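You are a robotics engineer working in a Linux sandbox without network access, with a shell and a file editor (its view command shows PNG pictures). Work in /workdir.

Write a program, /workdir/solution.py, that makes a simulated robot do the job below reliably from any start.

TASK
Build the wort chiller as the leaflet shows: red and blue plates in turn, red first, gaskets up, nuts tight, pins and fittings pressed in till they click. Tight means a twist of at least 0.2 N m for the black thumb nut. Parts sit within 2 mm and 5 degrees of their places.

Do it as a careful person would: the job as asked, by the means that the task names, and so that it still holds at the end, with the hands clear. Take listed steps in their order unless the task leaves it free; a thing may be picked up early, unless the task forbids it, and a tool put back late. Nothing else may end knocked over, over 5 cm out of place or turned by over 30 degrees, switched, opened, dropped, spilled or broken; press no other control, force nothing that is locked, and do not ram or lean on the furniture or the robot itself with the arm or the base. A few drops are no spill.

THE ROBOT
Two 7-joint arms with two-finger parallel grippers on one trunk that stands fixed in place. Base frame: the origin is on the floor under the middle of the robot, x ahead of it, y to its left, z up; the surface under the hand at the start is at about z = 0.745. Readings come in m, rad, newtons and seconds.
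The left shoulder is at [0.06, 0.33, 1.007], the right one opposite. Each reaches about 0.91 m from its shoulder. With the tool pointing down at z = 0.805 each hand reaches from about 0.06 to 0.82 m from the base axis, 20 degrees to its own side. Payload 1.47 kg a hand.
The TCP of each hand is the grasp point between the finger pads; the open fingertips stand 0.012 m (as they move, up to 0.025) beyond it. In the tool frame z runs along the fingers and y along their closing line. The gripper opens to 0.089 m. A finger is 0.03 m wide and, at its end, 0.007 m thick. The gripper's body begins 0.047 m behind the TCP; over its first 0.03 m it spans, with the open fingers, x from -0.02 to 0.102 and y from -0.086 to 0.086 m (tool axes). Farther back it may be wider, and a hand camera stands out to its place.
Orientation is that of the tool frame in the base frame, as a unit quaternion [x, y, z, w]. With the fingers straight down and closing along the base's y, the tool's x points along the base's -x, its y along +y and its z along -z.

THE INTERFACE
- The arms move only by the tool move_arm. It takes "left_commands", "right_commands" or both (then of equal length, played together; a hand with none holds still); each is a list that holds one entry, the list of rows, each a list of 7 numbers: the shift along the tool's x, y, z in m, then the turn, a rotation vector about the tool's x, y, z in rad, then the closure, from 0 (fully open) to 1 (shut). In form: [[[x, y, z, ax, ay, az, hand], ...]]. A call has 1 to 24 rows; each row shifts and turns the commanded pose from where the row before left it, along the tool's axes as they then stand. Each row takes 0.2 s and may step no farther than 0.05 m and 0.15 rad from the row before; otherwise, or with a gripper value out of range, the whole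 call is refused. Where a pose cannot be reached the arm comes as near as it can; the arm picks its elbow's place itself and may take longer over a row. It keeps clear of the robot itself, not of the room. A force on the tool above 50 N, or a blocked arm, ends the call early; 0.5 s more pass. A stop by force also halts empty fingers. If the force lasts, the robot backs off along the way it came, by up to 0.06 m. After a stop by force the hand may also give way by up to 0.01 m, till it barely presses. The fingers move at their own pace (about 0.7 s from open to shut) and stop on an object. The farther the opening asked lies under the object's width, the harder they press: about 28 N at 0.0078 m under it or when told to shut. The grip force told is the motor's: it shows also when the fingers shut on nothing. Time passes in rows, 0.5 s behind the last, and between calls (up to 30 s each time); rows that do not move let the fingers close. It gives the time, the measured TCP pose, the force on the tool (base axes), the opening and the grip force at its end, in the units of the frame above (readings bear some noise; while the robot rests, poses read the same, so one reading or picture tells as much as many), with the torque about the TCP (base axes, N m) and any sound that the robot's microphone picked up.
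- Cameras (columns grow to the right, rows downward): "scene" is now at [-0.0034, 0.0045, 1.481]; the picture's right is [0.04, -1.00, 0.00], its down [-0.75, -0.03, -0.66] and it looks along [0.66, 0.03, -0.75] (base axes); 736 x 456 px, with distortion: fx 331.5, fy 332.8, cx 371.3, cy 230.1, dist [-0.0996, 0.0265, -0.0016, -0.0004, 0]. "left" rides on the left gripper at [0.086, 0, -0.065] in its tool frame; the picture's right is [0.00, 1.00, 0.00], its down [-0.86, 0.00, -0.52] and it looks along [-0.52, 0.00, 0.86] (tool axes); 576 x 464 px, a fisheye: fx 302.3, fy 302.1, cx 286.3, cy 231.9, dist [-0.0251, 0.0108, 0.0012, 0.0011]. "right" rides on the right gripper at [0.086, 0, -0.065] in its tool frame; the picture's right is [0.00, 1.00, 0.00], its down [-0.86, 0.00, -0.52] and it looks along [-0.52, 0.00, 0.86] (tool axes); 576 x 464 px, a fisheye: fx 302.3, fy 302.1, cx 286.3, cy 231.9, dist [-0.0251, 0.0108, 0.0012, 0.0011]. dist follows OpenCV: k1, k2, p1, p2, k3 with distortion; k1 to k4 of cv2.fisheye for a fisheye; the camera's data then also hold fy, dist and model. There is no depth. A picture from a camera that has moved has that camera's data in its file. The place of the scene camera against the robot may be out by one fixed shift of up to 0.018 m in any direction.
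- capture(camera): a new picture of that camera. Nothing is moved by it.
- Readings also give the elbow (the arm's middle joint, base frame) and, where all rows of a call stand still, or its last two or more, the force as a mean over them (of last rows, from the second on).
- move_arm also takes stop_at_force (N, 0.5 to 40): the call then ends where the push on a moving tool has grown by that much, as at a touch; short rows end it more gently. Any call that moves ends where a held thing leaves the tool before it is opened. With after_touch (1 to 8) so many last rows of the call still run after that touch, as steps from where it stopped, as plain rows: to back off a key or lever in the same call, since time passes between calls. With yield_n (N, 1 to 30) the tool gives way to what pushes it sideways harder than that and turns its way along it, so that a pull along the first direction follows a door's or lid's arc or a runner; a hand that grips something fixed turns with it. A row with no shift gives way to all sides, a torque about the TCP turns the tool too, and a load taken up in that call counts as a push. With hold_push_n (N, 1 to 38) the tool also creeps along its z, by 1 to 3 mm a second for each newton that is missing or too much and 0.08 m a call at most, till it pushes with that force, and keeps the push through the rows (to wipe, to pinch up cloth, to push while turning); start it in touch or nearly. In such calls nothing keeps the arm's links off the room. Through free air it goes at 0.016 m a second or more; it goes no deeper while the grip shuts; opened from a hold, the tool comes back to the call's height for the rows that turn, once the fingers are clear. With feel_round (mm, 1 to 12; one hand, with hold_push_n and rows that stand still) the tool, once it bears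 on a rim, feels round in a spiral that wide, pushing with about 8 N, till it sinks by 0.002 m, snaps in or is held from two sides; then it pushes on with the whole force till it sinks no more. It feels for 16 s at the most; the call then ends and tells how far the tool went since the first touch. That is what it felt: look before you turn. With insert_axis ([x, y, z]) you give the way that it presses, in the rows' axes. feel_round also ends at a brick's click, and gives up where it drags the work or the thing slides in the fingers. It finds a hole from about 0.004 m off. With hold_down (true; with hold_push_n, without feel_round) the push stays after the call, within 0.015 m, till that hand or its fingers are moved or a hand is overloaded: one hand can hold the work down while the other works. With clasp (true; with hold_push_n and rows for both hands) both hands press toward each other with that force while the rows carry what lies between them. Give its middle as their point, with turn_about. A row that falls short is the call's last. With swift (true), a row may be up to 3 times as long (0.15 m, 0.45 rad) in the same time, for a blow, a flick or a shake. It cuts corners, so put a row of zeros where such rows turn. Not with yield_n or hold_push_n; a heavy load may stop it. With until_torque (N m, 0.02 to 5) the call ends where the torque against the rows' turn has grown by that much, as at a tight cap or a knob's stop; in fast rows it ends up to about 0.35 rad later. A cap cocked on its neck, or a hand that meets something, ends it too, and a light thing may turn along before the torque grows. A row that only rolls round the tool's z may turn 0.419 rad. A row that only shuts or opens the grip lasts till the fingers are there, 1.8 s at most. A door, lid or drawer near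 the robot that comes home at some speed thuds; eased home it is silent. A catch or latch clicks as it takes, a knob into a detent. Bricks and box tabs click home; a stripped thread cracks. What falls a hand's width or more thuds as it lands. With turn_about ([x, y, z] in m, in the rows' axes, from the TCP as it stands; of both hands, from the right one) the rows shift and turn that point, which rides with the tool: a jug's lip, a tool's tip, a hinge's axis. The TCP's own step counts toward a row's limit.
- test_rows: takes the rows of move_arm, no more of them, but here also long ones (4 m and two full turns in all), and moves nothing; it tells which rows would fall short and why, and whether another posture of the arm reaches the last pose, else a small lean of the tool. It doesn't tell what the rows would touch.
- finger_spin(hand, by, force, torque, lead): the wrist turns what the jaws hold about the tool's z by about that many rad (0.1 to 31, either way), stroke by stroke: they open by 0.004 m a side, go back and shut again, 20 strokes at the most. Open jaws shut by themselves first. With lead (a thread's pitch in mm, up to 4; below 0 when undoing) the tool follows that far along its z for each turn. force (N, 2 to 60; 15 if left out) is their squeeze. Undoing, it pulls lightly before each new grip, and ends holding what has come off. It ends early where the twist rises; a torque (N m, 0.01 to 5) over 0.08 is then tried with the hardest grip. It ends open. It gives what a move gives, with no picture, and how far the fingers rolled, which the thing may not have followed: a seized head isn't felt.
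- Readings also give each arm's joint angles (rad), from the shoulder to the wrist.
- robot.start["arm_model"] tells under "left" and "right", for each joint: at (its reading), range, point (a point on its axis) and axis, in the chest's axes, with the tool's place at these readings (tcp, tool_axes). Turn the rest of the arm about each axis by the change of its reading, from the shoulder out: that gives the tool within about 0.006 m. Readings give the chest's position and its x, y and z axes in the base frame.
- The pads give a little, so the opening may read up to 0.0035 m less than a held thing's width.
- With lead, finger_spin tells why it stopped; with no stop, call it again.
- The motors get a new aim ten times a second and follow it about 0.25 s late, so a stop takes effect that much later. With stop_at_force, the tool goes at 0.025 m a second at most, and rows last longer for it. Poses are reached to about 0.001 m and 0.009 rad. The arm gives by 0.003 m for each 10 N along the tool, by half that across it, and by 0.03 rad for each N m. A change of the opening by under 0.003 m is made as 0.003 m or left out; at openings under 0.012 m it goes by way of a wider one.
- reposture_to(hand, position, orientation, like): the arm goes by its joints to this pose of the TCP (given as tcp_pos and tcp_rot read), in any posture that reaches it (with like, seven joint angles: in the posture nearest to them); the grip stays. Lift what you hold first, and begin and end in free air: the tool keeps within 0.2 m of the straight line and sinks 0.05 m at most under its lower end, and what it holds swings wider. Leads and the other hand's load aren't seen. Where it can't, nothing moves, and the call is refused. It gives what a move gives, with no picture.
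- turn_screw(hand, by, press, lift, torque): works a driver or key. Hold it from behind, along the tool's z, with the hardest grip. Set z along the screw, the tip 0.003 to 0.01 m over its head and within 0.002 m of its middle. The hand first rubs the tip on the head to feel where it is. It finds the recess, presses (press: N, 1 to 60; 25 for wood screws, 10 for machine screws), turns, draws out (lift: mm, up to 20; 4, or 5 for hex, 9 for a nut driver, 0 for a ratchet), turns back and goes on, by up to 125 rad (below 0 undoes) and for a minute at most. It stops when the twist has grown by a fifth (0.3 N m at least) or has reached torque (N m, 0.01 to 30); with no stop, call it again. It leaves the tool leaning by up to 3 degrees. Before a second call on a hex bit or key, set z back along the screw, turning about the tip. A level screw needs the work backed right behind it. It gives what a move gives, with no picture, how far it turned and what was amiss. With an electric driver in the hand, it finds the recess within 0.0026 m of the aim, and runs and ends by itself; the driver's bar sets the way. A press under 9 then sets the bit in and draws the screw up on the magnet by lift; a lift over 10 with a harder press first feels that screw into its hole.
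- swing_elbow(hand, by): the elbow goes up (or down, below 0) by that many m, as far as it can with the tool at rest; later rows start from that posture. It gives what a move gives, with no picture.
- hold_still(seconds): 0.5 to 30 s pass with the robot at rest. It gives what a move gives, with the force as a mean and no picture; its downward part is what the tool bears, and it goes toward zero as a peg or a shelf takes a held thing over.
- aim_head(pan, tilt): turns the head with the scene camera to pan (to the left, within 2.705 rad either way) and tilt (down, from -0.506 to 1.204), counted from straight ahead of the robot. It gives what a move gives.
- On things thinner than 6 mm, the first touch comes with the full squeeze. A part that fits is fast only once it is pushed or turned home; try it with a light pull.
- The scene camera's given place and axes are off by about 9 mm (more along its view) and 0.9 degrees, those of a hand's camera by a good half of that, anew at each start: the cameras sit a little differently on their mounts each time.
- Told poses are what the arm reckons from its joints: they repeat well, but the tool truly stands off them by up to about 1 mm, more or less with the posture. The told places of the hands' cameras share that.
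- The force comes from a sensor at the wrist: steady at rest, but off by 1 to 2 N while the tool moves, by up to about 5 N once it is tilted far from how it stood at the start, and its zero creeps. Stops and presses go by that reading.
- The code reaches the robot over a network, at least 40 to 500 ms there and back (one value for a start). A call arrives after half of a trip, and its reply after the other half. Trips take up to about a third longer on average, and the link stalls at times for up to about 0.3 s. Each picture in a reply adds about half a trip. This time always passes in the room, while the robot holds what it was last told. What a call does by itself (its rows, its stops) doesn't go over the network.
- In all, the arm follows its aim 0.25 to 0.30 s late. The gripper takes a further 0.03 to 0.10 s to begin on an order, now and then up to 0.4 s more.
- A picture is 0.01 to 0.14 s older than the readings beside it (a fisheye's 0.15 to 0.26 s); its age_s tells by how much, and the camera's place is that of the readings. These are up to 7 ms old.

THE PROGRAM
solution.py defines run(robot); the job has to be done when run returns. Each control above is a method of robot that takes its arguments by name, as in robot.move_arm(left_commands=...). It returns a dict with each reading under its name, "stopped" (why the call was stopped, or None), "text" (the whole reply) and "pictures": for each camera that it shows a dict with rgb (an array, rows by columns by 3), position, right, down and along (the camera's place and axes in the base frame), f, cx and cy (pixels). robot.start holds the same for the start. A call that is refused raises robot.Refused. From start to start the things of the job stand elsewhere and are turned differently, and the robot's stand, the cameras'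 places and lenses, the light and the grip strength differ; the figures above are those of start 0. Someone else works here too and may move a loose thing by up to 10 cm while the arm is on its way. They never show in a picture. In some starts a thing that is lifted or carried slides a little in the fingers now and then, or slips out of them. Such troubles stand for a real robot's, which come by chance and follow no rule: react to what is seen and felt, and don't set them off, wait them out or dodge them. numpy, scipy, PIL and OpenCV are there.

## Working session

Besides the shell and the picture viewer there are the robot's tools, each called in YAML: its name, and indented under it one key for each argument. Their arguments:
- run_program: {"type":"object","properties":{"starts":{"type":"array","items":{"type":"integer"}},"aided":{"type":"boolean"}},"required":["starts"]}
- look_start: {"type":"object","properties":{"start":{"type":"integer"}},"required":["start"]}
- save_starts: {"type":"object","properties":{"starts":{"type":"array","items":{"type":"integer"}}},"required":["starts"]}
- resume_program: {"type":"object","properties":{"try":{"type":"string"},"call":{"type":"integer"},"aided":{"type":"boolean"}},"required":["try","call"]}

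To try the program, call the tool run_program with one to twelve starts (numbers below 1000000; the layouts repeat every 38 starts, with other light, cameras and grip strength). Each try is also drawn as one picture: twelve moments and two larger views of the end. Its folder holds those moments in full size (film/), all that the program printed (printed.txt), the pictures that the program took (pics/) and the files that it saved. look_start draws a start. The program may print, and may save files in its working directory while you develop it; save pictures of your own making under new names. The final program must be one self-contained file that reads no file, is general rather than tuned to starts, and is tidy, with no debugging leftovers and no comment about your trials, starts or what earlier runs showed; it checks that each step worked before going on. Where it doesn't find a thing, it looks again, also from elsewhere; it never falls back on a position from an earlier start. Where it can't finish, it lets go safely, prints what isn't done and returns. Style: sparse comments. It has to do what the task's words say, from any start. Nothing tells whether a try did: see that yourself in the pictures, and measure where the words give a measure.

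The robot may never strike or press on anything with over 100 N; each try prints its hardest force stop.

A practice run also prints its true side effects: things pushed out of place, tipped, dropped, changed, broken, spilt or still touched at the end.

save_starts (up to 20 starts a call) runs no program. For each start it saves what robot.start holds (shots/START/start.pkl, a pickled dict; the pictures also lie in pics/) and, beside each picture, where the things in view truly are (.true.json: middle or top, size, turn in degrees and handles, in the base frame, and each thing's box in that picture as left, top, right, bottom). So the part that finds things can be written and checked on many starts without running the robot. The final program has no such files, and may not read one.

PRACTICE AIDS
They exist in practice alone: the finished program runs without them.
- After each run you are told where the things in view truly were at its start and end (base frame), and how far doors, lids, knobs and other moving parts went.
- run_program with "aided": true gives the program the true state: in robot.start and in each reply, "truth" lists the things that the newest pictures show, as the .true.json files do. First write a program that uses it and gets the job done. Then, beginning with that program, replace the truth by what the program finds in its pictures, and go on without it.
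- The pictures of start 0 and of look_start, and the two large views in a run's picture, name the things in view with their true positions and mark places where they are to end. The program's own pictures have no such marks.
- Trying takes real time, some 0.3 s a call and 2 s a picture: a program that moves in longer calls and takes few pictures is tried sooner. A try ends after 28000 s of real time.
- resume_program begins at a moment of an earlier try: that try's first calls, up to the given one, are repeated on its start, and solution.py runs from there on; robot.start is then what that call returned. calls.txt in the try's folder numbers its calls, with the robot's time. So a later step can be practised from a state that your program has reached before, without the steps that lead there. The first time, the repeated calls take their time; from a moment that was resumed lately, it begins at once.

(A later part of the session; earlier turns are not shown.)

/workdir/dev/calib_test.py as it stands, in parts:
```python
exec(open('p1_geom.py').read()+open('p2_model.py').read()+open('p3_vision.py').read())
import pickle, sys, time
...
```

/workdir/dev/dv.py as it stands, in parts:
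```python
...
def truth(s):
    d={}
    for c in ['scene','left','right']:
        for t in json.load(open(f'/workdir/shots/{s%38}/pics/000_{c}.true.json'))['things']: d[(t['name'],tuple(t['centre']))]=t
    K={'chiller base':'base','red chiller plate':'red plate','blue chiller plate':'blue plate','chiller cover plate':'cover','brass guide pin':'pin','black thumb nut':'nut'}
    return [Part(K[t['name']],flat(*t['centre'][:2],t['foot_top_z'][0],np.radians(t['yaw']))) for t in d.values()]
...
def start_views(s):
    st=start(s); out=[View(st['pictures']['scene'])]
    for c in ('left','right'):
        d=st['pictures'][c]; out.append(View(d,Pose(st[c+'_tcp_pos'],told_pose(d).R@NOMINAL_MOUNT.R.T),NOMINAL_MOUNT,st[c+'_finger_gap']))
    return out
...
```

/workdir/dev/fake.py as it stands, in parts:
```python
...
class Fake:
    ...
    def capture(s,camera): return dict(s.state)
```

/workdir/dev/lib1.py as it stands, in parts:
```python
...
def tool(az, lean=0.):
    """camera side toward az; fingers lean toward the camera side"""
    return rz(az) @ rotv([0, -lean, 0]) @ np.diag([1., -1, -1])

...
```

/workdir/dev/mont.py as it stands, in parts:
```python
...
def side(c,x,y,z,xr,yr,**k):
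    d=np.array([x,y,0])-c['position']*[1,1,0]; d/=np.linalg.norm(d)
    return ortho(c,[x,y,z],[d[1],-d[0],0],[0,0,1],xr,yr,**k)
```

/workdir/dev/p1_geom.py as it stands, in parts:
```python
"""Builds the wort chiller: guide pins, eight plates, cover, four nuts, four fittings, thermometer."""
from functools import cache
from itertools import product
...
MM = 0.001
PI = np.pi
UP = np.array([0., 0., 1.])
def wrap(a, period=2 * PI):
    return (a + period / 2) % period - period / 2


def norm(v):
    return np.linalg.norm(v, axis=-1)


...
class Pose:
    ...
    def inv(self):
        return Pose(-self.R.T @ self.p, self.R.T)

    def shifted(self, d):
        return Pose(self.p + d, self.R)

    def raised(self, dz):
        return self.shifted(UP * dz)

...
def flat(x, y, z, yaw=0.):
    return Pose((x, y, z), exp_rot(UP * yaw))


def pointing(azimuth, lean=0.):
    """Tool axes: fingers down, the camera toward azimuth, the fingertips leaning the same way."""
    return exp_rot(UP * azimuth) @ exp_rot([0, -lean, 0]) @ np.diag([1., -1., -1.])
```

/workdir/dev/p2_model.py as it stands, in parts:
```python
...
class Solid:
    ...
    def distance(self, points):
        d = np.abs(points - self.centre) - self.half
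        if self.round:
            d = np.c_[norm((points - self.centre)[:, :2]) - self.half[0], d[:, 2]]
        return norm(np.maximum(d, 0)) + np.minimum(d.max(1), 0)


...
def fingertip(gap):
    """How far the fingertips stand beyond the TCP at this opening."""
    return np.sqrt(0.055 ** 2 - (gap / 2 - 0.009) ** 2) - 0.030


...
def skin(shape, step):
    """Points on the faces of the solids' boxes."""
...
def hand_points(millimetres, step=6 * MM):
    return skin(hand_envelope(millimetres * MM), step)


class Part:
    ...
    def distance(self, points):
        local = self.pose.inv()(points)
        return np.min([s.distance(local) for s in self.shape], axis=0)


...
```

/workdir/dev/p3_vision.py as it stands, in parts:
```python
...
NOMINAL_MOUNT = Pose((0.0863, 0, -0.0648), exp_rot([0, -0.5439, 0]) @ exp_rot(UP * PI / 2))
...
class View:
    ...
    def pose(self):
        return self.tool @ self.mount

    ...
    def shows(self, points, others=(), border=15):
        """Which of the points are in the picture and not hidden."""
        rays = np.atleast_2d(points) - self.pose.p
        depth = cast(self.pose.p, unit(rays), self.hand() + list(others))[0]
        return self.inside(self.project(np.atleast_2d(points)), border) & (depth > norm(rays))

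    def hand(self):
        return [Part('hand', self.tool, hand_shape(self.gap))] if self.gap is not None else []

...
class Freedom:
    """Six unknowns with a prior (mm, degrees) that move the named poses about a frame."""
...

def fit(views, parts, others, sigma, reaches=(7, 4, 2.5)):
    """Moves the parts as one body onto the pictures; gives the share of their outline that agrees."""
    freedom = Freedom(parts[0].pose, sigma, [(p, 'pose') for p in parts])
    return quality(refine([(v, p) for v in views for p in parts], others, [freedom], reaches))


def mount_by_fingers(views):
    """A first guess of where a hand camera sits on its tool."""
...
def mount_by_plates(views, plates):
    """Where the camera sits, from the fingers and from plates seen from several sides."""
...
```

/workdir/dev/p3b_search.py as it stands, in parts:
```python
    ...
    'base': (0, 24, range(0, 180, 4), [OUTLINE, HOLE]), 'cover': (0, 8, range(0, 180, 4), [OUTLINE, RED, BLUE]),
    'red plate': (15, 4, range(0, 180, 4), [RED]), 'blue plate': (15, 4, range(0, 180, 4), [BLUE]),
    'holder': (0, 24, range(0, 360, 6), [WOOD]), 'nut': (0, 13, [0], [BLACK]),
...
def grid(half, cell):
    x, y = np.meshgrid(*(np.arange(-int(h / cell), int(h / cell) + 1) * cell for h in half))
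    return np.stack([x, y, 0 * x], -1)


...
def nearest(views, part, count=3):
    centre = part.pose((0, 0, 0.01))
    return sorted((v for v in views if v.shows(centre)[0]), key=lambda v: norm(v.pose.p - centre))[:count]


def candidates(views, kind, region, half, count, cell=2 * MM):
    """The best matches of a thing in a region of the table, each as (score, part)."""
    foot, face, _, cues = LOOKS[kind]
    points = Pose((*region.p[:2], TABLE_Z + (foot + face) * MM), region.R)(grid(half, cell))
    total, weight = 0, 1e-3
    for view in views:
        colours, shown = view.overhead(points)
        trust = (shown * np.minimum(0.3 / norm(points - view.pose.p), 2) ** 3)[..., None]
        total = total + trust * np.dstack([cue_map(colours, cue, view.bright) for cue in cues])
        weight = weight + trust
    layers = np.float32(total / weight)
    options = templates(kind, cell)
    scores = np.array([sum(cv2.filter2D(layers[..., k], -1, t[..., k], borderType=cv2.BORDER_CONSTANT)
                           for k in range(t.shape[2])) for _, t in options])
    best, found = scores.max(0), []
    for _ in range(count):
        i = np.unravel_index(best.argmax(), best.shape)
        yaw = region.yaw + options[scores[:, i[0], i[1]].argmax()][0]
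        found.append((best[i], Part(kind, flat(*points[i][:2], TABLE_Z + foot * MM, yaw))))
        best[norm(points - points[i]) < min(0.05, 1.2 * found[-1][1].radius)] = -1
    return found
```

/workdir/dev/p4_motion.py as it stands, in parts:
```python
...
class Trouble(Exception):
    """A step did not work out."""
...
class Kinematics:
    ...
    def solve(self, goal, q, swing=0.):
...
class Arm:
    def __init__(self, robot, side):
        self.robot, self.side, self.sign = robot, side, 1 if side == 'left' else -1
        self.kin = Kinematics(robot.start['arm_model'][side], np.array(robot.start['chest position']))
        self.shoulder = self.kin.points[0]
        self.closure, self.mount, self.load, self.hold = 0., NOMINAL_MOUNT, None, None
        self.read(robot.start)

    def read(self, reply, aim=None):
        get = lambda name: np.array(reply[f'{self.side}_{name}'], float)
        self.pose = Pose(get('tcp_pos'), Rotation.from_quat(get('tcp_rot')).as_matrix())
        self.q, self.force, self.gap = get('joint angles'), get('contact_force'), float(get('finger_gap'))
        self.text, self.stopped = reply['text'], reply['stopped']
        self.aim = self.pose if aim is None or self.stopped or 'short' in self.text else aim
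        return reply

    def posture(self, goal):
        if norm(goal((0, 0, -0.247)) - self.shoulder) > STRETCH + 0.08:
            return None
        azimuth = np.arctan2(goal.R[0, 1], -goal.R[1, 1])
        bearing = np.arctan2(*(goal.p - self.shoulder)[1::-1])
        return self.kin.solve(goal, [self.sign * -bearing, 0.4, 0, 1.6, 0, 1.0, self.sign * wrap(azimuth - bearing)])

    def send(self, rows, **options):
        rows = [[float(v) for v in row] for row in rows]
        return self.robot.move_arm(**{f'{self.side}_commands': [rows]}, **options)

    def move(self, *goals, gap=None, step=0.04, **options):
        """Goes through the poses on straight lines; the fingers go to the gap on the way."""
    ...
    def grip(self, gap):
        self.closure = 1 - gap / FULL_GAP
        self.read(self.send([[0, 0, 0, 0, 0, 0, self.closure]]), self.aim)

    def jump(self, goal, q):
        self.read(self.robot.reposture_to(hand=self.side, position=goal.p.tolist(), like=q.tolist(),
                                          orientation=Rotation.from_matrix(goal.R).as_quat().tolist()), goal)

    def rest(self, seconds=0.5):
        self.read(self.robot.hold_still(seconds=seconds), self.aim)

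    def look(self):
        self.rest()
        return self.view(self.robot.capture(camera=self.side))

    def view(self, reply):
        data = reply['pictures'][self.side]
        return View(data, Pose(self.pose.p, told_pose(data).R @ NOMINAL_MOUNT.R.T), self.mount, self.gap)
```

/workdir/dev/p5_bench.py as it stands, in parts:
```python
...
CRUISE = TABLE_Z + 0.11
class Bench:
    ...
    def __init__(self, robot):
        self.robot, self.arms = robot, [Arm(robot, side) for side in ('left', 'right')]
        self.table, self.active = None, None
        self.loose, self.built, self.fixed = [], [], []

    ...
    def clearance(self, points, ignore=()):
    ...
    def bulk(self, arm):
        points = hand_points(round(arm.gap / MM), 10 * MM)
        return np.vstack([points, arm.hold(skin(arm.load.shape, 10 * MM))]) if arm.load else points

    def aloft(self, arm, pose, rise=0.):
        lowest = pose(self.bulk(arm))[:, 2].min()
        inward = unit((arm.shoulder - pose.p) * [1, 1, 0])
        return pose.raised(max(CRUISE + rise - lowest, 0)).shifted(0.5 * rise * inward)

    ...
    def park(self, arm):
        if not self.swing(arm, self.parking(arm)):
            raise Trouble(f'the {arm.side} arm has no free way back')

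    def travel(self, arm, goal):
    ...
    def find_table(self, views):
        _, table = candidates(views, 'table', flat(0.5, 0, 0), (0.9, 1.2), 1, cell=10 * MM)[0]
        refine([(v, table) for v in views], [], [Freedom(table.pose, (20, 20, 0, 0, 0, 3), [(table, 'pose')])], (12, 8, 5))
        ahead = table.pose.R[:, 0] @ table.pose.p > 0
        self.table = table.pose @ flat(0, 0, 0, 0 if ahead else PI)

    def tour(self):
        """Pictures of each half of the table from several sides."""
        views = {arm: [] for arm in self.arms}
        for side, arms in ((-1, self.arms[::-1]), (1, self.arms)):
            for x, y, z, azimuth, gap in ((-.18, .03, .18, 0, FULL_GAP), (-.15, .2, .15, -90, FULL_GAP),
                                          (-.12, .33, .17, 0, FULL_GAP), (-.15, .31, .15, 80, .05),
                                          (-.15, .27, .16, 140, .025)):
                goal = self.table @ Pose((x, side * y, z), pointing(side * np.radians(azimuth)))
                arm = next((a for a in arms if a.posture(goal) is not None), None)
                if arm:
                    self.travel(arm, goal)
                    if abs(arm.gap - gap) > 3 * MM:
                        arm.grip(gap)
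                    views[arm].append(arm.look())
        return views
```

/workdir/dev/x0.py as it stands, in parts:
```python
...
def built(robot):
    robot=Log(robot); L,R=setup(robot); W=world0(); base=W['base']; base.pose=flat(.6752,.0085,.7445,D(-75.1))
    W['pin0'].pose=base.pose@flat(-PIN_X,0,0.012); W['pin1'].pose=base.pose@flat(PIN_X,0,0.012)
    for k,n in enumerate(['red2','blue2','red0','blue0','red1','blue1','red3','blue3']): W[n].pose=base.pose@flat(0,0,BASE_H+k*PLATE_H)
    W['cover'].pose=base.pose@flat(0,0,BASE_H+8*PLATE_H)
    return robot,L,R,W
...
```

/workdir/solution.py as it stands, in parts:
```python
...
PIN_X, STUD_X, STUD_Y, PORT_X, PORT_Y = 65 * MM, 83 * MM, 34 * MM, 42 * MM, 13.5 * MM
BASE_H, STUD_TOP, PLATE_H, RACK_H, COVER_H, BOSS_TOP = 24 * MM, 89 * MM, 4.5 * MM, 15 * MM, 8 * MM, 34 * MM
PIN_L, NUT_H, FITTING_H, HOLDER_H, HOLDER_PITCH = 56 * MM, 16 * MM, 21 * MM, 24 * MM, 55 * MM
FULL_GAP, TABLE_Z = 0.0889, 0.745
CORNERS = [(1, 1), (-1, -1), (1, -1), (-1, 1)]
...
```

```bash
cd /workdir/dev; python - <<'E'
s=open('p3b_search.py').read()
s=s.replace('def candidates(views, kind, region, half, count, cell=2 * MM):','def candidates(views, kind, region, half, count, cell=2 * MM, level=None):')
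s=s.replace("""    points = Pose((*region.p[:2], TABLE_Z + (foot + face) * MM), region.R)(grid(half, cell))""","""    level = level or TABLE_Z + foot * MM
    points = Pose((*region.p[:2], level + face * MM), region.R)(grid(half, cell))""")
s=s.replace("flat(*points[i][:2], TABLE_Z + foot * MM, yaw)","flat(*points[i][:2], level, yaw)")
open('p3b_search.py','w').write(s)
s=open('p3_vision.py').read()
s=s.replace('def fit(views, parts, others, sigma, reaches=(7, 4, 2.5)):','def fit(views, parts, others, sigma, reaches=(7, 4, 2.5), frame=None):')
s=s.replace("freedom = Freedom(parts[0].pose, sigma,","freedom = Freedom(frame or parts[0].pose, sigma,")
open('p3_vision.py','w').write(s)
s=open('p4_motion.py').read()
s=s.replace("""        self.text, self.stopped = reply['text'], reply['stopped']
        self.aim = self.pose if aim is None or self.stopped or 'short' in self.text else aim
""","""        self.twist = get('moment')[2]
        self.text, self.stopped = reply['text'], reply['stopped']
        self.clicked |= 'heard' in self.text and ('snap' in self.text or 'click' in self.text)
        self.aim = self.pose if aim is None or self.stopped or 'short' in self.text else aim
        if self.load:
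            self.load.pose = self.pose @ self.hold
""")
s=s.replace("""        self.closure, self.mount, self.load, self.hold = 0., NOMINAL_MOUNT, None, None
""","""        self.closure, self.mount, self.clicked = 0., NOMINAL_MOUNT, False
        self.load, self.hold, self.last_view = None, None, None
""")
s=s.replace("""        return self.view(self.robot.capture(camera=self.side))
""","""        self.last_view = self.view(self.robot.capture(camera=self.side))
        return self.last_view
""")
s=s.replace("""    def jump(self""","""    def lower(self, depth, force, **options):
        return self.move(self.aim.raised(-depth), stop_at_force=force, **options)

    def settle(self, goal, point=(0, 0, 0)):
        \"\"\"Goes to the goal and takes out the sideways error of a point that rides on the tool.\"\"\"
        self.move(goal)
        for _ in range(3):
            self.rest()
            error = (goal(point) - self.pose(point)) * [1, 1, 0]
            if norm(error) < 0.45 * MM:
                break
            self.move(self.aim.shifted(0.75 * error))

    def jump(self""")
s=s.replace("""    def view(self, reply):""","""    def preview(self, tool):
        view = copy(self.last_view)
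        view.tool, view.mount, view.gap = tool, self.mount, self.gap
        return view

    def view(self, reply):""")
open('p4_motion.py','w').write(s)
E
sed -i 's/^from functools import cache$/from copy import copy\nfrom functools import cache/' p1_geom.py
cat > p6_stock.py <<'E'
# ---------------------------------------------------------------- keeping track of the parts

STOCK = {'red plate': 4, 'blue plate': 4, 'cover': 1, 'base': 1, 'holder': 1, 'thermometer': 1, 'pin': 2, 'nut': 4,
         'red fitting': 2, 'blue fitting': 2}
SOCKETS = {'pin': [flat(-HOLDER_PITCH, 0, 6 * MM), flat(0, 0, 6 * MM)], 'thermometer': [flat(HOLDER_PITCH, 0, 29 * MM)]}
ROUND = ('pin', 'nut', 'red fitting', 'blue fitting', 'thermometer')
SURE = 0.58


def leeway(part):
    return 4, 4, 0.7, 0.2, 0.2, 0 if part.kind in ROUND else 3


class Store(Bench):
    """Finds the parts, and finds them again when they have been moved."""

    def known(self, kind):
        return [p for p in self.things + [a.load for a in self.arms if a.load] if p.kind == kind]

    def lacking(self):
        return [kind for kind, count in STOCK.items() if len(self.known(kind)) < count]

    def calibrate(self, arm, views):
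        mount_by_fingers(views)
        plates = [p for kind in ('red plate', 'blue plate')
                  for score, p in candidates(views, kind, self.table @ flat(-0.09, 0, 0), (0.21, 0.53), 4) if score > 0.35]
        good = len(plates) > 1 and mount_by_plates(views, plates) > 0.8
        arm.mount = views[0].mount
        return good

    def survey(self):
        first = {arm: arm.view(self.robot.start) for arm in self.arms}
        self.find_table(list(first.values()))
        for arm in self.arms:
            self.park(arm)
        views = self.tour()
        self.arms = [arm for arm in self.arms if len(views[arm]) > 2]
        if not all([self.calibrate(arm, views[arm]) for arm in self.arms]):
            more = self.tour(turn=0.5)
            views = {arm: views[arm] + more[arm] for arm in self.arms}
            if not all([self.calibrate(arm, views[arm]) for arm in self.arms]):
                raise Trouble('the hand cameras could not be calibrated')
        for arm in self.arms:
            first[arm].mount = arm.mount
        views = [view for arm in self.arms for view in views[arm]]
        self.find_table(views + [first[arm] for arm in self.arms])
        self.restock(views)

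    def guesses(self, views, kind, around):
        if kind in SOCKETS:
            return [Part(kind, holder.pose @ socket) for holder in self.known('holder') for socket in SOCKETS[kind]]
        region, half = self.table @ flat(-0.09, 0, 0), (0.215, 0.525)
        if around is not None:
            region, half = Pose(around, self.table.R), [0.13 + Part(kind, Pose()).radius] * 2
        return [part for score, part in candidates(views, kind, region, half, STOCK[kind] + 10) if score > 0.3]

    def vacant(self, part):
        x, y, _ = self.table.inv()(part.pose.p)
        probe = part.pose([(0, 0, 3 * MM), (0, 0, 17 * MM)])
        beneath = ('holder',) if part.kind in SOCKETS else ('rest',) if 'plate' in part.kind else ()
        return abs(x) < 0.3 and abs(y) < 0.52 and all(p.distance(probe).min() > 3 * MM
                                                      for p in self.things if p.kind not in beneath)

    def enter(self, part):
        {'base': self.built, 'holder': self.fixed}.get(part.kind, self.loose).append(part)
        if 'plate' in part.kind:
            self.fixed.append(Part('rest', part.pose))

    def confirm(self, views, part):
        """Fits a part where it was last seen; it is struck off the list if the pictures don't show it there."""
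        before = part.pose
        if fit(views, [part], self.things, leeway(part)) > SURE - 0.08:
            return True
        self.loose = [p for p in self.loose if p is not part]
        self.fixed = [p for p in self.fixed if p is not part and norm(p.pose.p - before.p) > 0.02]
        part.pose = before
        return False

    def collect(self, views, around=None):
        """Enters the missing parts that the pictures show; gives the places that are worth a closer look."""
        hints = []
        for kind in self.lacking():
            for part in self.guesses(views, kind, around):
                if len(self.known(kind)) < STOCK[kind] and self.vacant(part):
                    guess = Part(kind, part.pose)
                    if fit(nearest(views, part), [part], self.things, leeway(part)) > SURE:
                        self.enter(part)
                    else:
                        hints.append(guess)
        return [p.pose.p for p in hints if p.kind in self.lacking() and self.vacant(p)]

    def look_at(self, point, height=0.13, skip=0):
        """A picture of a place from above; skip picks another side to see it from."""
        options = []
        for arm in sorted(self.arms, key=lambda a: (a.load is not None, norm(a.shoulder - point))):
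            bearing = np.arctan2(*(point - arm.shoulder)[1::-1])
            for turn, back in product((0, 1.2, -1.2, 2.4), (0, 0.05, 0.1)):
                goal = Pose((*point[:2], TABLE_Z + height), pointing(bearing + turn, 2 * back))
                goal = goal.shifted(-back * goal.R[:, 0] * [1, 1, 0])
                if (arm, turn) not in [o[:2] for o in options] and arm.posture(self.aloft(arm, goal)) is not None \
                        and self.room(goal(self.bulk(arm))).min() > 0.01:
                    options.append((arm, turn, self.aloft(arm, goal)))
        if not options:
            return []
        arm, _, goal = options[skip % len(options)]
        self.travel(arm, goal)
        if not arm.load and arm.gap < 0.06:
            arm.grip(FULL_GAP)
        return [arm.look()]

    def restock(self, views, around=None):
        """Looks, and looks again from elsewhere, till no part is missing."""
        hints = self.collect(views, around)
        for k in range(2 if around is not None else 0):
            if self.lacking():
                views = views + self.look_at(around, 0.2, k)
                self.recheck(views[-1:], around, 0.25)
                hints = self.collect(views[1:] or views, around)
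        for turn in (0.5, -0.5, None):
            for point in hints[:4]:
                if self.lacking():
                    self.collect(self.look_at(point) or views, point)
            if not self.lacking() or turn is None:
                break
            views = [view for own in self.tour(turn).values() for view in own]
            self.recheck(views, self.table.p, 1)
            hints = self.collect(views)
        if self.lacking():
            raise Trouble('not found: ' + ', '.join(self.lacking()))

    def recheck(self, views, around, radius):
        """Makes sure that the things in plain view round a place are still where they were."""
        for part in self.known('holder') + list(self.loose):
            others = [p for p in self.things if p is not part]
            marks = part.pose(skin(part.shape[:1], 1)[1::2] + UP * 2 * MM)
            seen = [v for v in nearest(views, part) if v.shows(marks, others).all()]
            if seen and norm((part.pose.p - around)[:2]) < radius:
                self.confirm(seen, part)
E
cat > p7_job.py <<'E'
# ---------------------------------------------------------------- the job

# width in the grip, opening on the way there, height of the fingertips over the part's foot (mm)
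GRIPS = {'pin': (8, 24, 31), 'plate': (52, 61, -2), 'cover': (22, 36, 13.5), 'nut': (24, 36, 4),
         'fitting': (18, 30, 7), 'thermometer': (32, 44, 0)}
LEANS = np.radians([0, 8, 15, 22, 30, 38])


def grip_of(part):
    return np.array(GRIPS[part.kind.split()[-1]]) * MM


def grasp(part, azimuth, lean):
    """The tool's pose in the frame of a part that it holds."""
    width, _, low = grip_of(part)
    R = pointing(azimuth, lean)
    return Pose(UP * (low + 0.014 * np.sin(lean)) - R[:, 2] * fingertip(width), R)


def upright(pose):
    return flat(*pose.p, pose.yaw)


class Job(Store):
    @property
    def base(self):
        return self.built[0]

    def strain(self, arm, tool, gap, ignore, top):
        """How awkward a pose is for an arm: infinite where it is out of reach or too tight."""
        q = arm.posture(tool)
        if q is None or abs(q[6]) > 2.7 or arm.kin.solve(Pose((*tool.p[:2], max(top, tool.p[2])), tool.R), q) is None:
            return np.inf
        links = arm.kin.links(q)[1]
        room = min(self.clearance(tool(hand_points(round(gap / MM))), ignore), self.room(links).min() - 0.05)
        stretch = norm(links[3] - arm.shoulder)
        return np.inf if room < 1.5 * MM else max(8 * MM - room, 0) / (3 * MM) + max(stretch - 0.61, 0) / 0.02

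    def ways(self, arm, part, seat, lean):
        """Ways to take a part and to hold it on its seat, as (strain, grasp, turned seat)."""
        width, opening, _ = grip_of(part)
        ignore = [part]
        if 'plate' in part.kind:
            ignore += self.known('rest') + self.built
        count = 24 if part.kind in ROUND else 4 if part.kind == 'cover' else 2
        azimuths = np.arange(count) * 2 * PI / count
        grasps = [grasp(part, a, lean) for a in azimuths]
        top = CRUISE + 0.004 + max(grasps[0].p[2], 0.03) + 0.02 * (part.kind == 'thermometer')
        takes = [self.strain(arm, upright(part.pose) @ g, opening, ignore, top) for g in grasps]
        if min(takes) == np.inf:
            return []
        puts = [self.strain(arm, self.base.pose @ seat @ g, width + 8 * MM, ignore, top) for g in grasps]
        return [(takes[i] + puts[j] + 3 * lean + 0.02 * abs(wrap((j - i) * 2 * PI / count + self.base.pose.yaw - part.pose.yaw)),
                 grasps[i], seat @ flat(0, 0, 0, azimuths[j] - azimuths[i]))
                for i, j in product(range(count), repeat=2) if part.kind in ROUND or (i - j) % (count // 2) == 0]

    def plan(self, kind, seat):
        best = (np.inf,)
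        for arm in sorted(self.arms, key=lambda a: a is not self.active):
            for part in sorted((p for p in self.loose if p.kind == kind), key=lambda p: norm(p.pose.p - arm.shoulder)):
                for lean in LEANS:
                    if 3 * lean < best[0]:
                        options = [(cost, arm, part, *way) for cost, *way in self.ways(arm, part, seat, lean)]
                        best = min([best] + options, key=lambda option: option[0])
                if best[0] < 4:
                    return best[1:]
        if best[0] == np.inf:
            raise Trouble(f'no hand can take a {kind} to its place')
        return best[1:]

    def fetch(self, kind, seat):
        """Picks up a part for a seat on the base; gives the arm, and the seat turned to suit the hand."""
        for _ in range(6):
            arm, part, hold, turned = self.plan(kind, seat)
            if self.approach(arm, part, hold) and self.take(arm, part, hold):
                return arm, turned
            if self.lacking():
                self.restock([arm.last_view], part.pose.p)
        raise Trouble(f'a {kind} could not be picked up')

    def approach(self, arm, part, hold):
        planned, (_, opening, low) = part.pose.p, grip_of(part)
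        self.travel(arm, self.aloft(arm, upright(part.pose) @ hold))
        arm.grip(opening)
        view = arm.look()
        self.recheck([view], planned, 0.16)
        if self.lacking() or not self.confirm([view], part) or norm(part.pose.p - planned) > 6 * MM:
            return False
        height = max(s.centre[2] + s.half[2] for s in part.shape) - low
        if not arm.move((upright(part.pose) @ hold).raised(height + 0.02)):
            return False
        return self.confirm([arm.look()], part) and norm(part.pose.p - planned) < 8 * MM

    def take(self, arm, part, hold):
        width, opening, _ = grip_of(part)
        goal = upright(part.pose) @ hold
        arm.move(Pose((*goal.p[:2], arm.aim.p[2]), goal.R), goal, stop_at_force=6)
        if arm.pose.p[2] - goal.p[2] < 2.5 * MM:
            arm.grip(0)
            if abs(arm.gap - width) < 2.5 * MM:
                self.loose.remove(part)
                arm.load, arm.hold = part, arm.pose.inv() @ part.pose
                arm.hold.p[1] = 0
                arm.move(arm.aim.raised(0.022), step=0.008)
                arm.move(self.aloft(arm, arm.aim))
                self.check_load(arm)
                return True
            arm.grip(opening)
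        arm.move(self.aloft(arm, arm.pose))
        self.confirm([arm.look()], part)
        return False

    def check_load(self, arm):
        if abs(arm.gap - grip_of(arm.load)[0]) > 4 * MM:
            raise Trouble(f'the {arm.load.kind} slipped out of the hand')

    def locate(self, arm, view):
        """Fits what has been built so far as one body."""
        marks = [p for p in self.built if p.kind in ('base', 'pin', 'cover')]
        before = self.base.pose
        good = fit([view], marks, self.things + [arm.load] * bool(arm.load), (3, 3, 0.8, 0.15, 0.15, 2), (8, 4, 2.5, 2.5))
        change = self.base.pose @ before.inv()
        for part in self.built:
            if part not in marks:
                part.pose = change @ part.pose
        if good < 0.5:
            raise Trouble('the base is not where it was')

    def measure_load(self, arm, view):
        part = arm.load
        part.pose = view.tool @ arm.hold
        pads = Pose(view.tool((0, 0, 0.015)), flat(0, 0, 0, np.arctan2(view.tool.R[0, 1], -view.tool.R[1, 1])).R)
        sigma = (1.5, 0.3, 1, 0.4, 3, {'cover': 2}.get(part.kind, 0 if part.kind in ROUND else 0.5))
        good = fit([view], [part], self.things, sigma, frame=pads)
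        if good > 0.5:
            arm.hold = view.tool.inv() @ part.pose
        return good

    def over(self, arm, seat, height):
        return (upright(self.base.pose) @ seat).raised(height) @ arm.hold.inv()

    def sight(self, arm, seat, height):
        """Holds the load over its seat, or a wide one beside it, and measures both."""
        goal = self.over(arm, seat, height)
        if arm.load.kind not in ROUND:
            marks = self.base.pose([(x * i, y * j, z) for i, j in CORNERS
                                    for x, y, z in ((STUD_X, STUD_Y, STUD_TOP), (PIN_X, 0, 0.069), (0.1, 0.05, 0.025))])
            options = [goal.shifted(self.base.pose.R[:, 1] * d) for d in (0.1, -0.1, 0.12, -0.12)]
            options = [g for g in options if arm.posture(g) is not None and self.room(g(self.bulk(arm))).min() > 0.01]
            goal = max(options, default=goal, key=lambda g: arm.preview(g).shows(
                marks, [Part(arm.load.kind, g @ arm.hold)]).sum() - 5 * norm(g.p - arm.shoulder))
        self.travel(arm, goal)
        view = arm.look()
        self.check_load(arm)
        self.measure_load(arm, view)
        self.locate(arm, view)

    def left_to_go(self, arm, seat):
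        return arm.load.pose.p[2] - self.base.pose(seat.p)[2]

    def release(self, arm, seat, rise):
        part, arm.load = arm.load, None
        arm.grip(grip_of(part)[0] + 9 * MM)
        arm.aim = arm.pose
        arm.move(arm.aim.raised(rise))
        part.pose = self.base.pose @ seat
        self.built.append(part)
        return part

    def stack(self, kind, level):
        """Lays a plate or the cover over the pins."""
        arm, seat = self.fetch(kind, flat(0, 0, BASE_H + level * PLATE_H))
        clear = STUD_TOP - seat.p[2]
        entry = clear if kind == 'cover' else 12 * MM + PIN_L - seat.p[2]
        for _ in range(4):
            self.sight(arm, seat, clear + 0.022)
            arm.move(self.over(arm, seat, clear + 0.02))
            arm.settle(self.over(arm, seat, entry + 5 * MM), arm.hold.p)
            arm.lower(entry + 9 * MM, 7 if kind == 'cover' else 5, yield_n=1.5)
            if self.left_to_go(arm, seat) < 6 * MM:
                break
            arm.move(self.aloft(arm, arm.aim))
        else:
            raise Trouble(f'the {kind} does not go over the pins')
        part = self.release(arm, seat, 0.035 + clear)
        view = arm.look()
        good = fit([view], [part], self.things, (2, 2, 2, 0.7, 0.7, 1.5))
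        if kind != 'cover':
            self.locate(arm, view)
        off = (self.base.pose @ seat).inv() @ part.pose
        if good < 0.5 or abs(off.p[2]) > 2.5 * MM or off.tilt > 0.03:
            raise Trouble(f'the {kind} does not lie flat')

    def enter_hole(self, arm, seat, entry, force):
        """Lowers a small part till it has gone in, or over, by a few millimetres."""
        for attempt in range(4):
            self.sight(arm, seat, entry + 0.026)
            arm.settle(self.over(arm, seat, entry + 4 * MM), arm.hold.p)
            arm.lower(entry + 6 * MM, force, yield_n=1.5)
            if self.left_to_go(arm, seat) > entry - 2 * MM and not arm.clicked and attempt:
                arm.read(arm.send([[0] * 6 + [arm.closure]], hold_push_n=8, feel_round=4,
                                  insert_axis=(-arm.pose.R[2]).tolist()))
            if self.left_to_go(arm, seat) < entry - 2 * MM or arm.clicked:
                return
            arm.move(arm.aim.raised(0.025))
        raise Trouble(f'the {arm.load.kind} does not find its place')

    def press_in(self, kind, seat, entry):
        arm, seat = self.fetch(kind, seat)
        arm.clicked = False
        self.enter_hole(arm, seat, entry, 10)
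        for force in (18, 26):
            if not arm.clicked:
                arm.lower(0.035, force)
        part = self.release(arm, seat, 0.05)
        view = arm.look()
        good = fit([view], [part], self.things, (1, 1, 3, 0.5, 0.5, 0))
        if not arm.clicked:
            raise Trouble(f'the {kind} has not clicked')

    def put_nut(self, corner):
        seat = flat(corner[0] * STUD_X, corner[1] * STUD_Y, STUD_TOP - 16 * MM)
        arm, seat = self.fetch('nut', seat)
        self.enter_hole(arm, seat, 16 * MM, 4)
        nut = self.release(arm, seat, 0.045)
        good = fit([arm.look()], [nut], self.things, (0.7, 0.7, 4, 0.5, 0.5, 0))

    def steps(self):
        yield 'finding the parts', self.survey
        for k in (1, -1):
            yield 'a guide pin', partial(self.press_in, 'pin', flat(k * PIN_X, 0, 12 * MM), 12 * MM)
        for level in range(8):
            yield f'plate {level + 1}', partial(self.stack, ('red plate', 'blue plate')[level % 2], level)
        yield 'the cover', partial(self.stack, 'cover', 8)
        for corner in CORNERS:
            yield 'a nut', partial(self.put_nut, corner)
E
sed -i 's/^from functools import cache$/from functools import cache, partial/' p1_geom.py
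python - <<'E'
s=open('/workdir/dev/p5_bench.py').read()
s=s.replace("def tour(self):","def tour(self, turn=0.):").replace("pointing(side * np.radians(azimuth)))","pointing(side * np.radians(azimuth) + turn))")
s=s.replace("""                    if abs(arm.gap - gap) > 3 * MM:""","""                    if abs(arm.gap - gap) > 3 * MM and not arm.load:""")
s=s.replace("        self.robot, self.arms = robot, [Arm(robot, side) for side in ('left', 'right')]\n","        self.robot, self.arms = robot, [Arm(robot, side) for side in ('left', 'right')]\n")
open('/workdir/dev/p5_bench.py','w').write(s)
E
cat > t12.py <<'E'
# offline plan check on all layouts (true poses; holder from pins; fittings from start pictures)
from fake import *
import os
def layout(n):
    r=Fake(n); J=Job(r); J.table=flat(0.8,0.01,0.745) if n!=11 else flat(.573,-.562,0.745,-PI/4)
    T=truth(n); pins=[t for t in T if t.kind=='pin']
    for t in T: J.enter(t)
    pins.sort(key=lambda p:-J.table.inv()(p.pose.p)[1]); d=pins[1].pose.p-pins[0].pose.p
    H=flat(*pins[1].pose.p[:2],.745,np.arctan2(d[1],d[0])); J.enter(Part('holder',H)); J.enter(Part('thermometer',H@SOCKETS['thermometer'][0]))
    if os.path.exists('fit38.pkl'): F=pickle.load(open('fit38.pkl','rb'))
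    else: F={}
    if n not in F:
        V=start_views(n)[1:]; F[n]=[]
        for kind in ('red fitting','blue fitting'):
            c=[p for a,p in candidates(V[:1],kind,J.table@flat(-.17,.4,0),(.13,.12),8) if J.vacant(p) and all(q.distance(p.pose([[0,0,.017]]))[0]>0.012 for q in J.things)][:2]
            F[n]+=[(kind,p.pose.p) for p in c]
        pickle.dump(F,open('fit38.pkl','wb'))
    for kind,p in F[n]: J.enter(Part(kind,flat(*p)))
    if n==11: J.arms=J.arms[1:]
    return r,J
if __name__=='__main__':
  for n in map(int,sys.argv[1].split(',')) if len(sys.argv)>1 else range(38):
    r,J=layout(n); t0=time.time(); out=[]; J.active=J.arms[0]
    C=BASE_H+8*PLATE_H
    seq=[('pin',flat(k*PIN_X,0,.012)) for k in (1,-1)]+[(('red plate','blue plate')[l%2],flat(0,0,BASE_H+l*PLATE_H)) for l in range(8)]+[('cover',flat(0,0,C))]
    seq+=[('nut',flat(i*STUD_X,j*STUD_Y,STUD_TOP-.016)) for i,j in CORNERS]+[(('red' if i==j else 'blue')+' fitting',flat(i*PORT_X,j*PORT_Y,C+.008)) for i,j in CORNERS]+[('thermometer',flat(0,0,C+.036))]
    for kind,seat in seq:
        try:
            arm,part,hold,turned=J.plan(kind,seat)
            cost=min(c for c,*_ in J.ways(arm,part,seat,np.arccos(-hold.R[2,2])))
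            out.append('%s%s%d/%.0f'%(kind.split()[-1][:2],arm.side[0].upper(),round(np.degrees(np.arccos(-hold.R[2,2]))),cost))
            J.loose.remove(part); part.pose=J.base.pose@turned; J.built.append(part); J.active=arm
        except Trouble as e: out.append('FAIL:'+kind)
    print(n,' '.join(out),'%.0fs'%(time.time()-t0),flush=True)
E
timeout 550 python t12.py 0,11,33,18,3,17
```

```text
0 piL22/1 piL0/0 plL8/0 plL8/3 plL8/1 plL8/0 plL38/3 plL15/1 plR0/1 plR0/1 coR8/1 nuR8/1 nuR8/0 nuR22/1 nuR38/2 fiL15/2 fiL0/1 fiL8/1 fiL0/1 thL8/1 9s
11 piR0/0 piR0/0 plR0/0 plR0/0 plR0/0 plR0/0 plR0/0 plR0/0 plR22/1 FAIL:blue plate coR0/0 nuR0/0 nuR0/0 nuR0/0 nuR0/0 fiR0/1 fiR8/1 fiR0/1 fiR15/2 thR0/1 9s
33 piL8/0 piL8/0 plL8/1 plL8/1 plL8/1 plL15/2 plR8/1 plR8/1 plR8/1 plR8/1 coR15/1 nuR0/0 nuR22/1 nuR38/2 nuR38/3 fiL8/2 fiL8/1 fiL8/1 fiL8/1 thL8/1 9s
18 piL22/1 piL0/0 plL8/0 plL8/0 plL8/0 plL8/0 plR0/0 plR0/0 plR0/0 FAIL:blue plate coR15/1 nuR15/1 nuR15/1 nuR30/2 nuR38/3 fiL15/2 fiL0/1 fiL15/2 fiL0/1 thL8/1 9s
3 piL0/0 piL8/0 plL8/0 plL8/0 plL8/0 plL15/1 plR0/0 plR0/0 plR0/0 plR8/0 coR8/1 nuR0/0 nuR22/1 nuR22/1 nuR38/3 fiL8/1 fiL0/1 fiL0/1 fiL8/1 thL8/1 9s
17 piL0/0 piL0/0 plL8/0 plL8/0 plL8/0 plL15/1 plR0/0 plR0/0 plR0/0 plR0/0 coR15/1 nuR15/1 nuR22/1 nuR38/3 nuL0/0 fiL0/3 fiL0/1 fiL0/1 fiL0/1 thL0/1 12s
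```

```bash
cd /workdir/dev; ls -la; cat build.sh; wc -l p*.py
```

```text
total 40212
drwxr-xr-x 2 agent agent     4096 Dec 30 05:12 .
drwxr-xr-x 8 agent agent     4096 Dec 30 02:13 ..
-rw-r--r-- 1 agent agent 40929036 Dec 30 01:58 S4.pkl
-rw-r--r-- 1 agent agent     2569 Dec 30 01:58 ba.py
-rwxr-xr-x 1 agent agent      346 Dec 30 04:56 build.sh
-rw-r--r-- 1 agent agent     2623 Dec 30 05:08 cal14.pkl
-rw-r--r-- 1 agent agent     3872 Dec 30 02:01 calib_test.py
-rw-r--r-- 1 agent agent     4608 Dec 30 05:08 dv.py
-rw-r--r-- 1 agent agent     1496 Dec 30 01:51 exp1.py
-rw-r--r-- 1 agent agent     2943 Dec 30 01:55 exp2.py
-rw-r--r-- 1 agent agent     3213 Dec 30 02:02 exp3.py
-rw-r--r-- 1 agent agent     1349 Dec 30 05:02 fake.py
-rw-r--r-- 1 agent agent     1870 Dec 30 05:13 fit38.pkl
-rw-r--r-- 1 agent agent     2715 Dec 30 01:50 lib0.py
-rw-r--r-- 1 agent agent     3851 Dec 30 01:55 lib1.py
-rw-r--r-- 1 agent agent     1792 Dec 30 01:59 mont.py
-rw-r--r-- 1 agent agent      457 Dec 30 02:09 mount0.pkl
-rw-r--r-- 1 agent agent     1687 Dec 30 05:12 p1_geom.py
-rw-r--r-- 1 agent agent     7939 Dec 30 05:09 p2_model.py
-rw-r--r-- 1 agent agent    12535 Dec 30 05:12 p3_vision.py
-rw-r--r-- 1 agent agent     4772 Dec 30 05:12 p3b_search.py
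-rw-r--r-- 1 agent agent     6226 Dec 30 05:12 p4_motion.py
-rw-r--r-- 1 agent agent     4875 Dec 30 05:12 p5_bench.py
-rw-r--r-- 1 agent agent     6972 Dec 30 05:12 p6_stock.py
-rw-r--r-- 1 agent agent    11227 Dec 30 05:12 p7_job.py
-rw-r--r-- 1 agent agent      458 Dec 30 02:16 sh.py
-rw-r--r-- 1 agent agent      736 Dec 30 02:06 t1.py
-rw-r--r-- 1 agent agent     1627 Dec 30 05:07 t10.py
-rw-r--r-- 1 agent agent      767 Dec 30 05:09 t11.py
-rw-r--r-- 1 agent agent     2187 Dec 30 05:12 t12.py
-rw-r--r-- 1 agent agent     2531 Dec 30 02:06 t2.py
-rw-r--r-- 1 agent agent     1289 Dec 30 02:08 t3.py
-rw-r--r-- 1 agent agent     3516 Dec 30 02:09 t4.py
-rw-r--r-- 1 agent agent      398 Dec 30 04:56 t5.py
-rw-r--r-- 1 agent agent      866 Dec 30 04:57 t6.py
-rw-r--r-- 1 agent agent      565 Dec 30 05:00 t7.py
-rw-r--r-- 1 agent agent     1328 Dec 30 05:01 t8.py
-rw-r--r-- 1 agent agent      396 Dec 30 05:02 t9.py
-rw-r--r-- 1 agent agent     6359 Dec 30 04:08 x0.py
-rw-r--r-- 1 agent agent     2333 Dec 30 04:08 x10.py
-rw-r--r-- 1 agent agent     2001 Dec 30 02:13 x4.py
-rw-r--r-- 1 agent agent     2980 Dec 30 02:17 x5.py
-rw-r--r-- 1 agent agent     3249 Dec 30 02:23 x6.py
-rw-r--r-- 1 agent agent     2827 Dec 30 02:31 x7.py
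-rw-r--r-- 1 agent agent      524 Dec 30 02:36 x8.py
-rw-r--r-- 1 agent agent      805 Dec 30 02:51 x9.py
-rw-r--r-- 1 agent agent     1391 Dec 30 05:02 y0.py
-rw-r--r-- 1 agent agent      391 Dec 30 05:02 y1.py
#!/bin/bash
# build.sh [extra files]: solution.py = p*_*.py (+ extras)
cd /workdir/dev
python - "$@" <<'PY'
import glob,sys
fs=sorted(glob.glob('p[0-9]*.py'))+sys.argv[1:]
open('/workdir/solution.py','w').write('\n\n\n'.join(open(f).read().strip('\n') for f in fs)+'\n')
PY
python -m py_compile /workdir/solution.py && wc -l /workdir/solution.py
   72 p1_geom.py
  180 p2_model.py
  242 p3_vision.py
   97 p3b_search.py
  136 p4_motion.py
  105 p5_bench.py
  138 p6_stock.py
  236 p7_job.py
 1206 total
```

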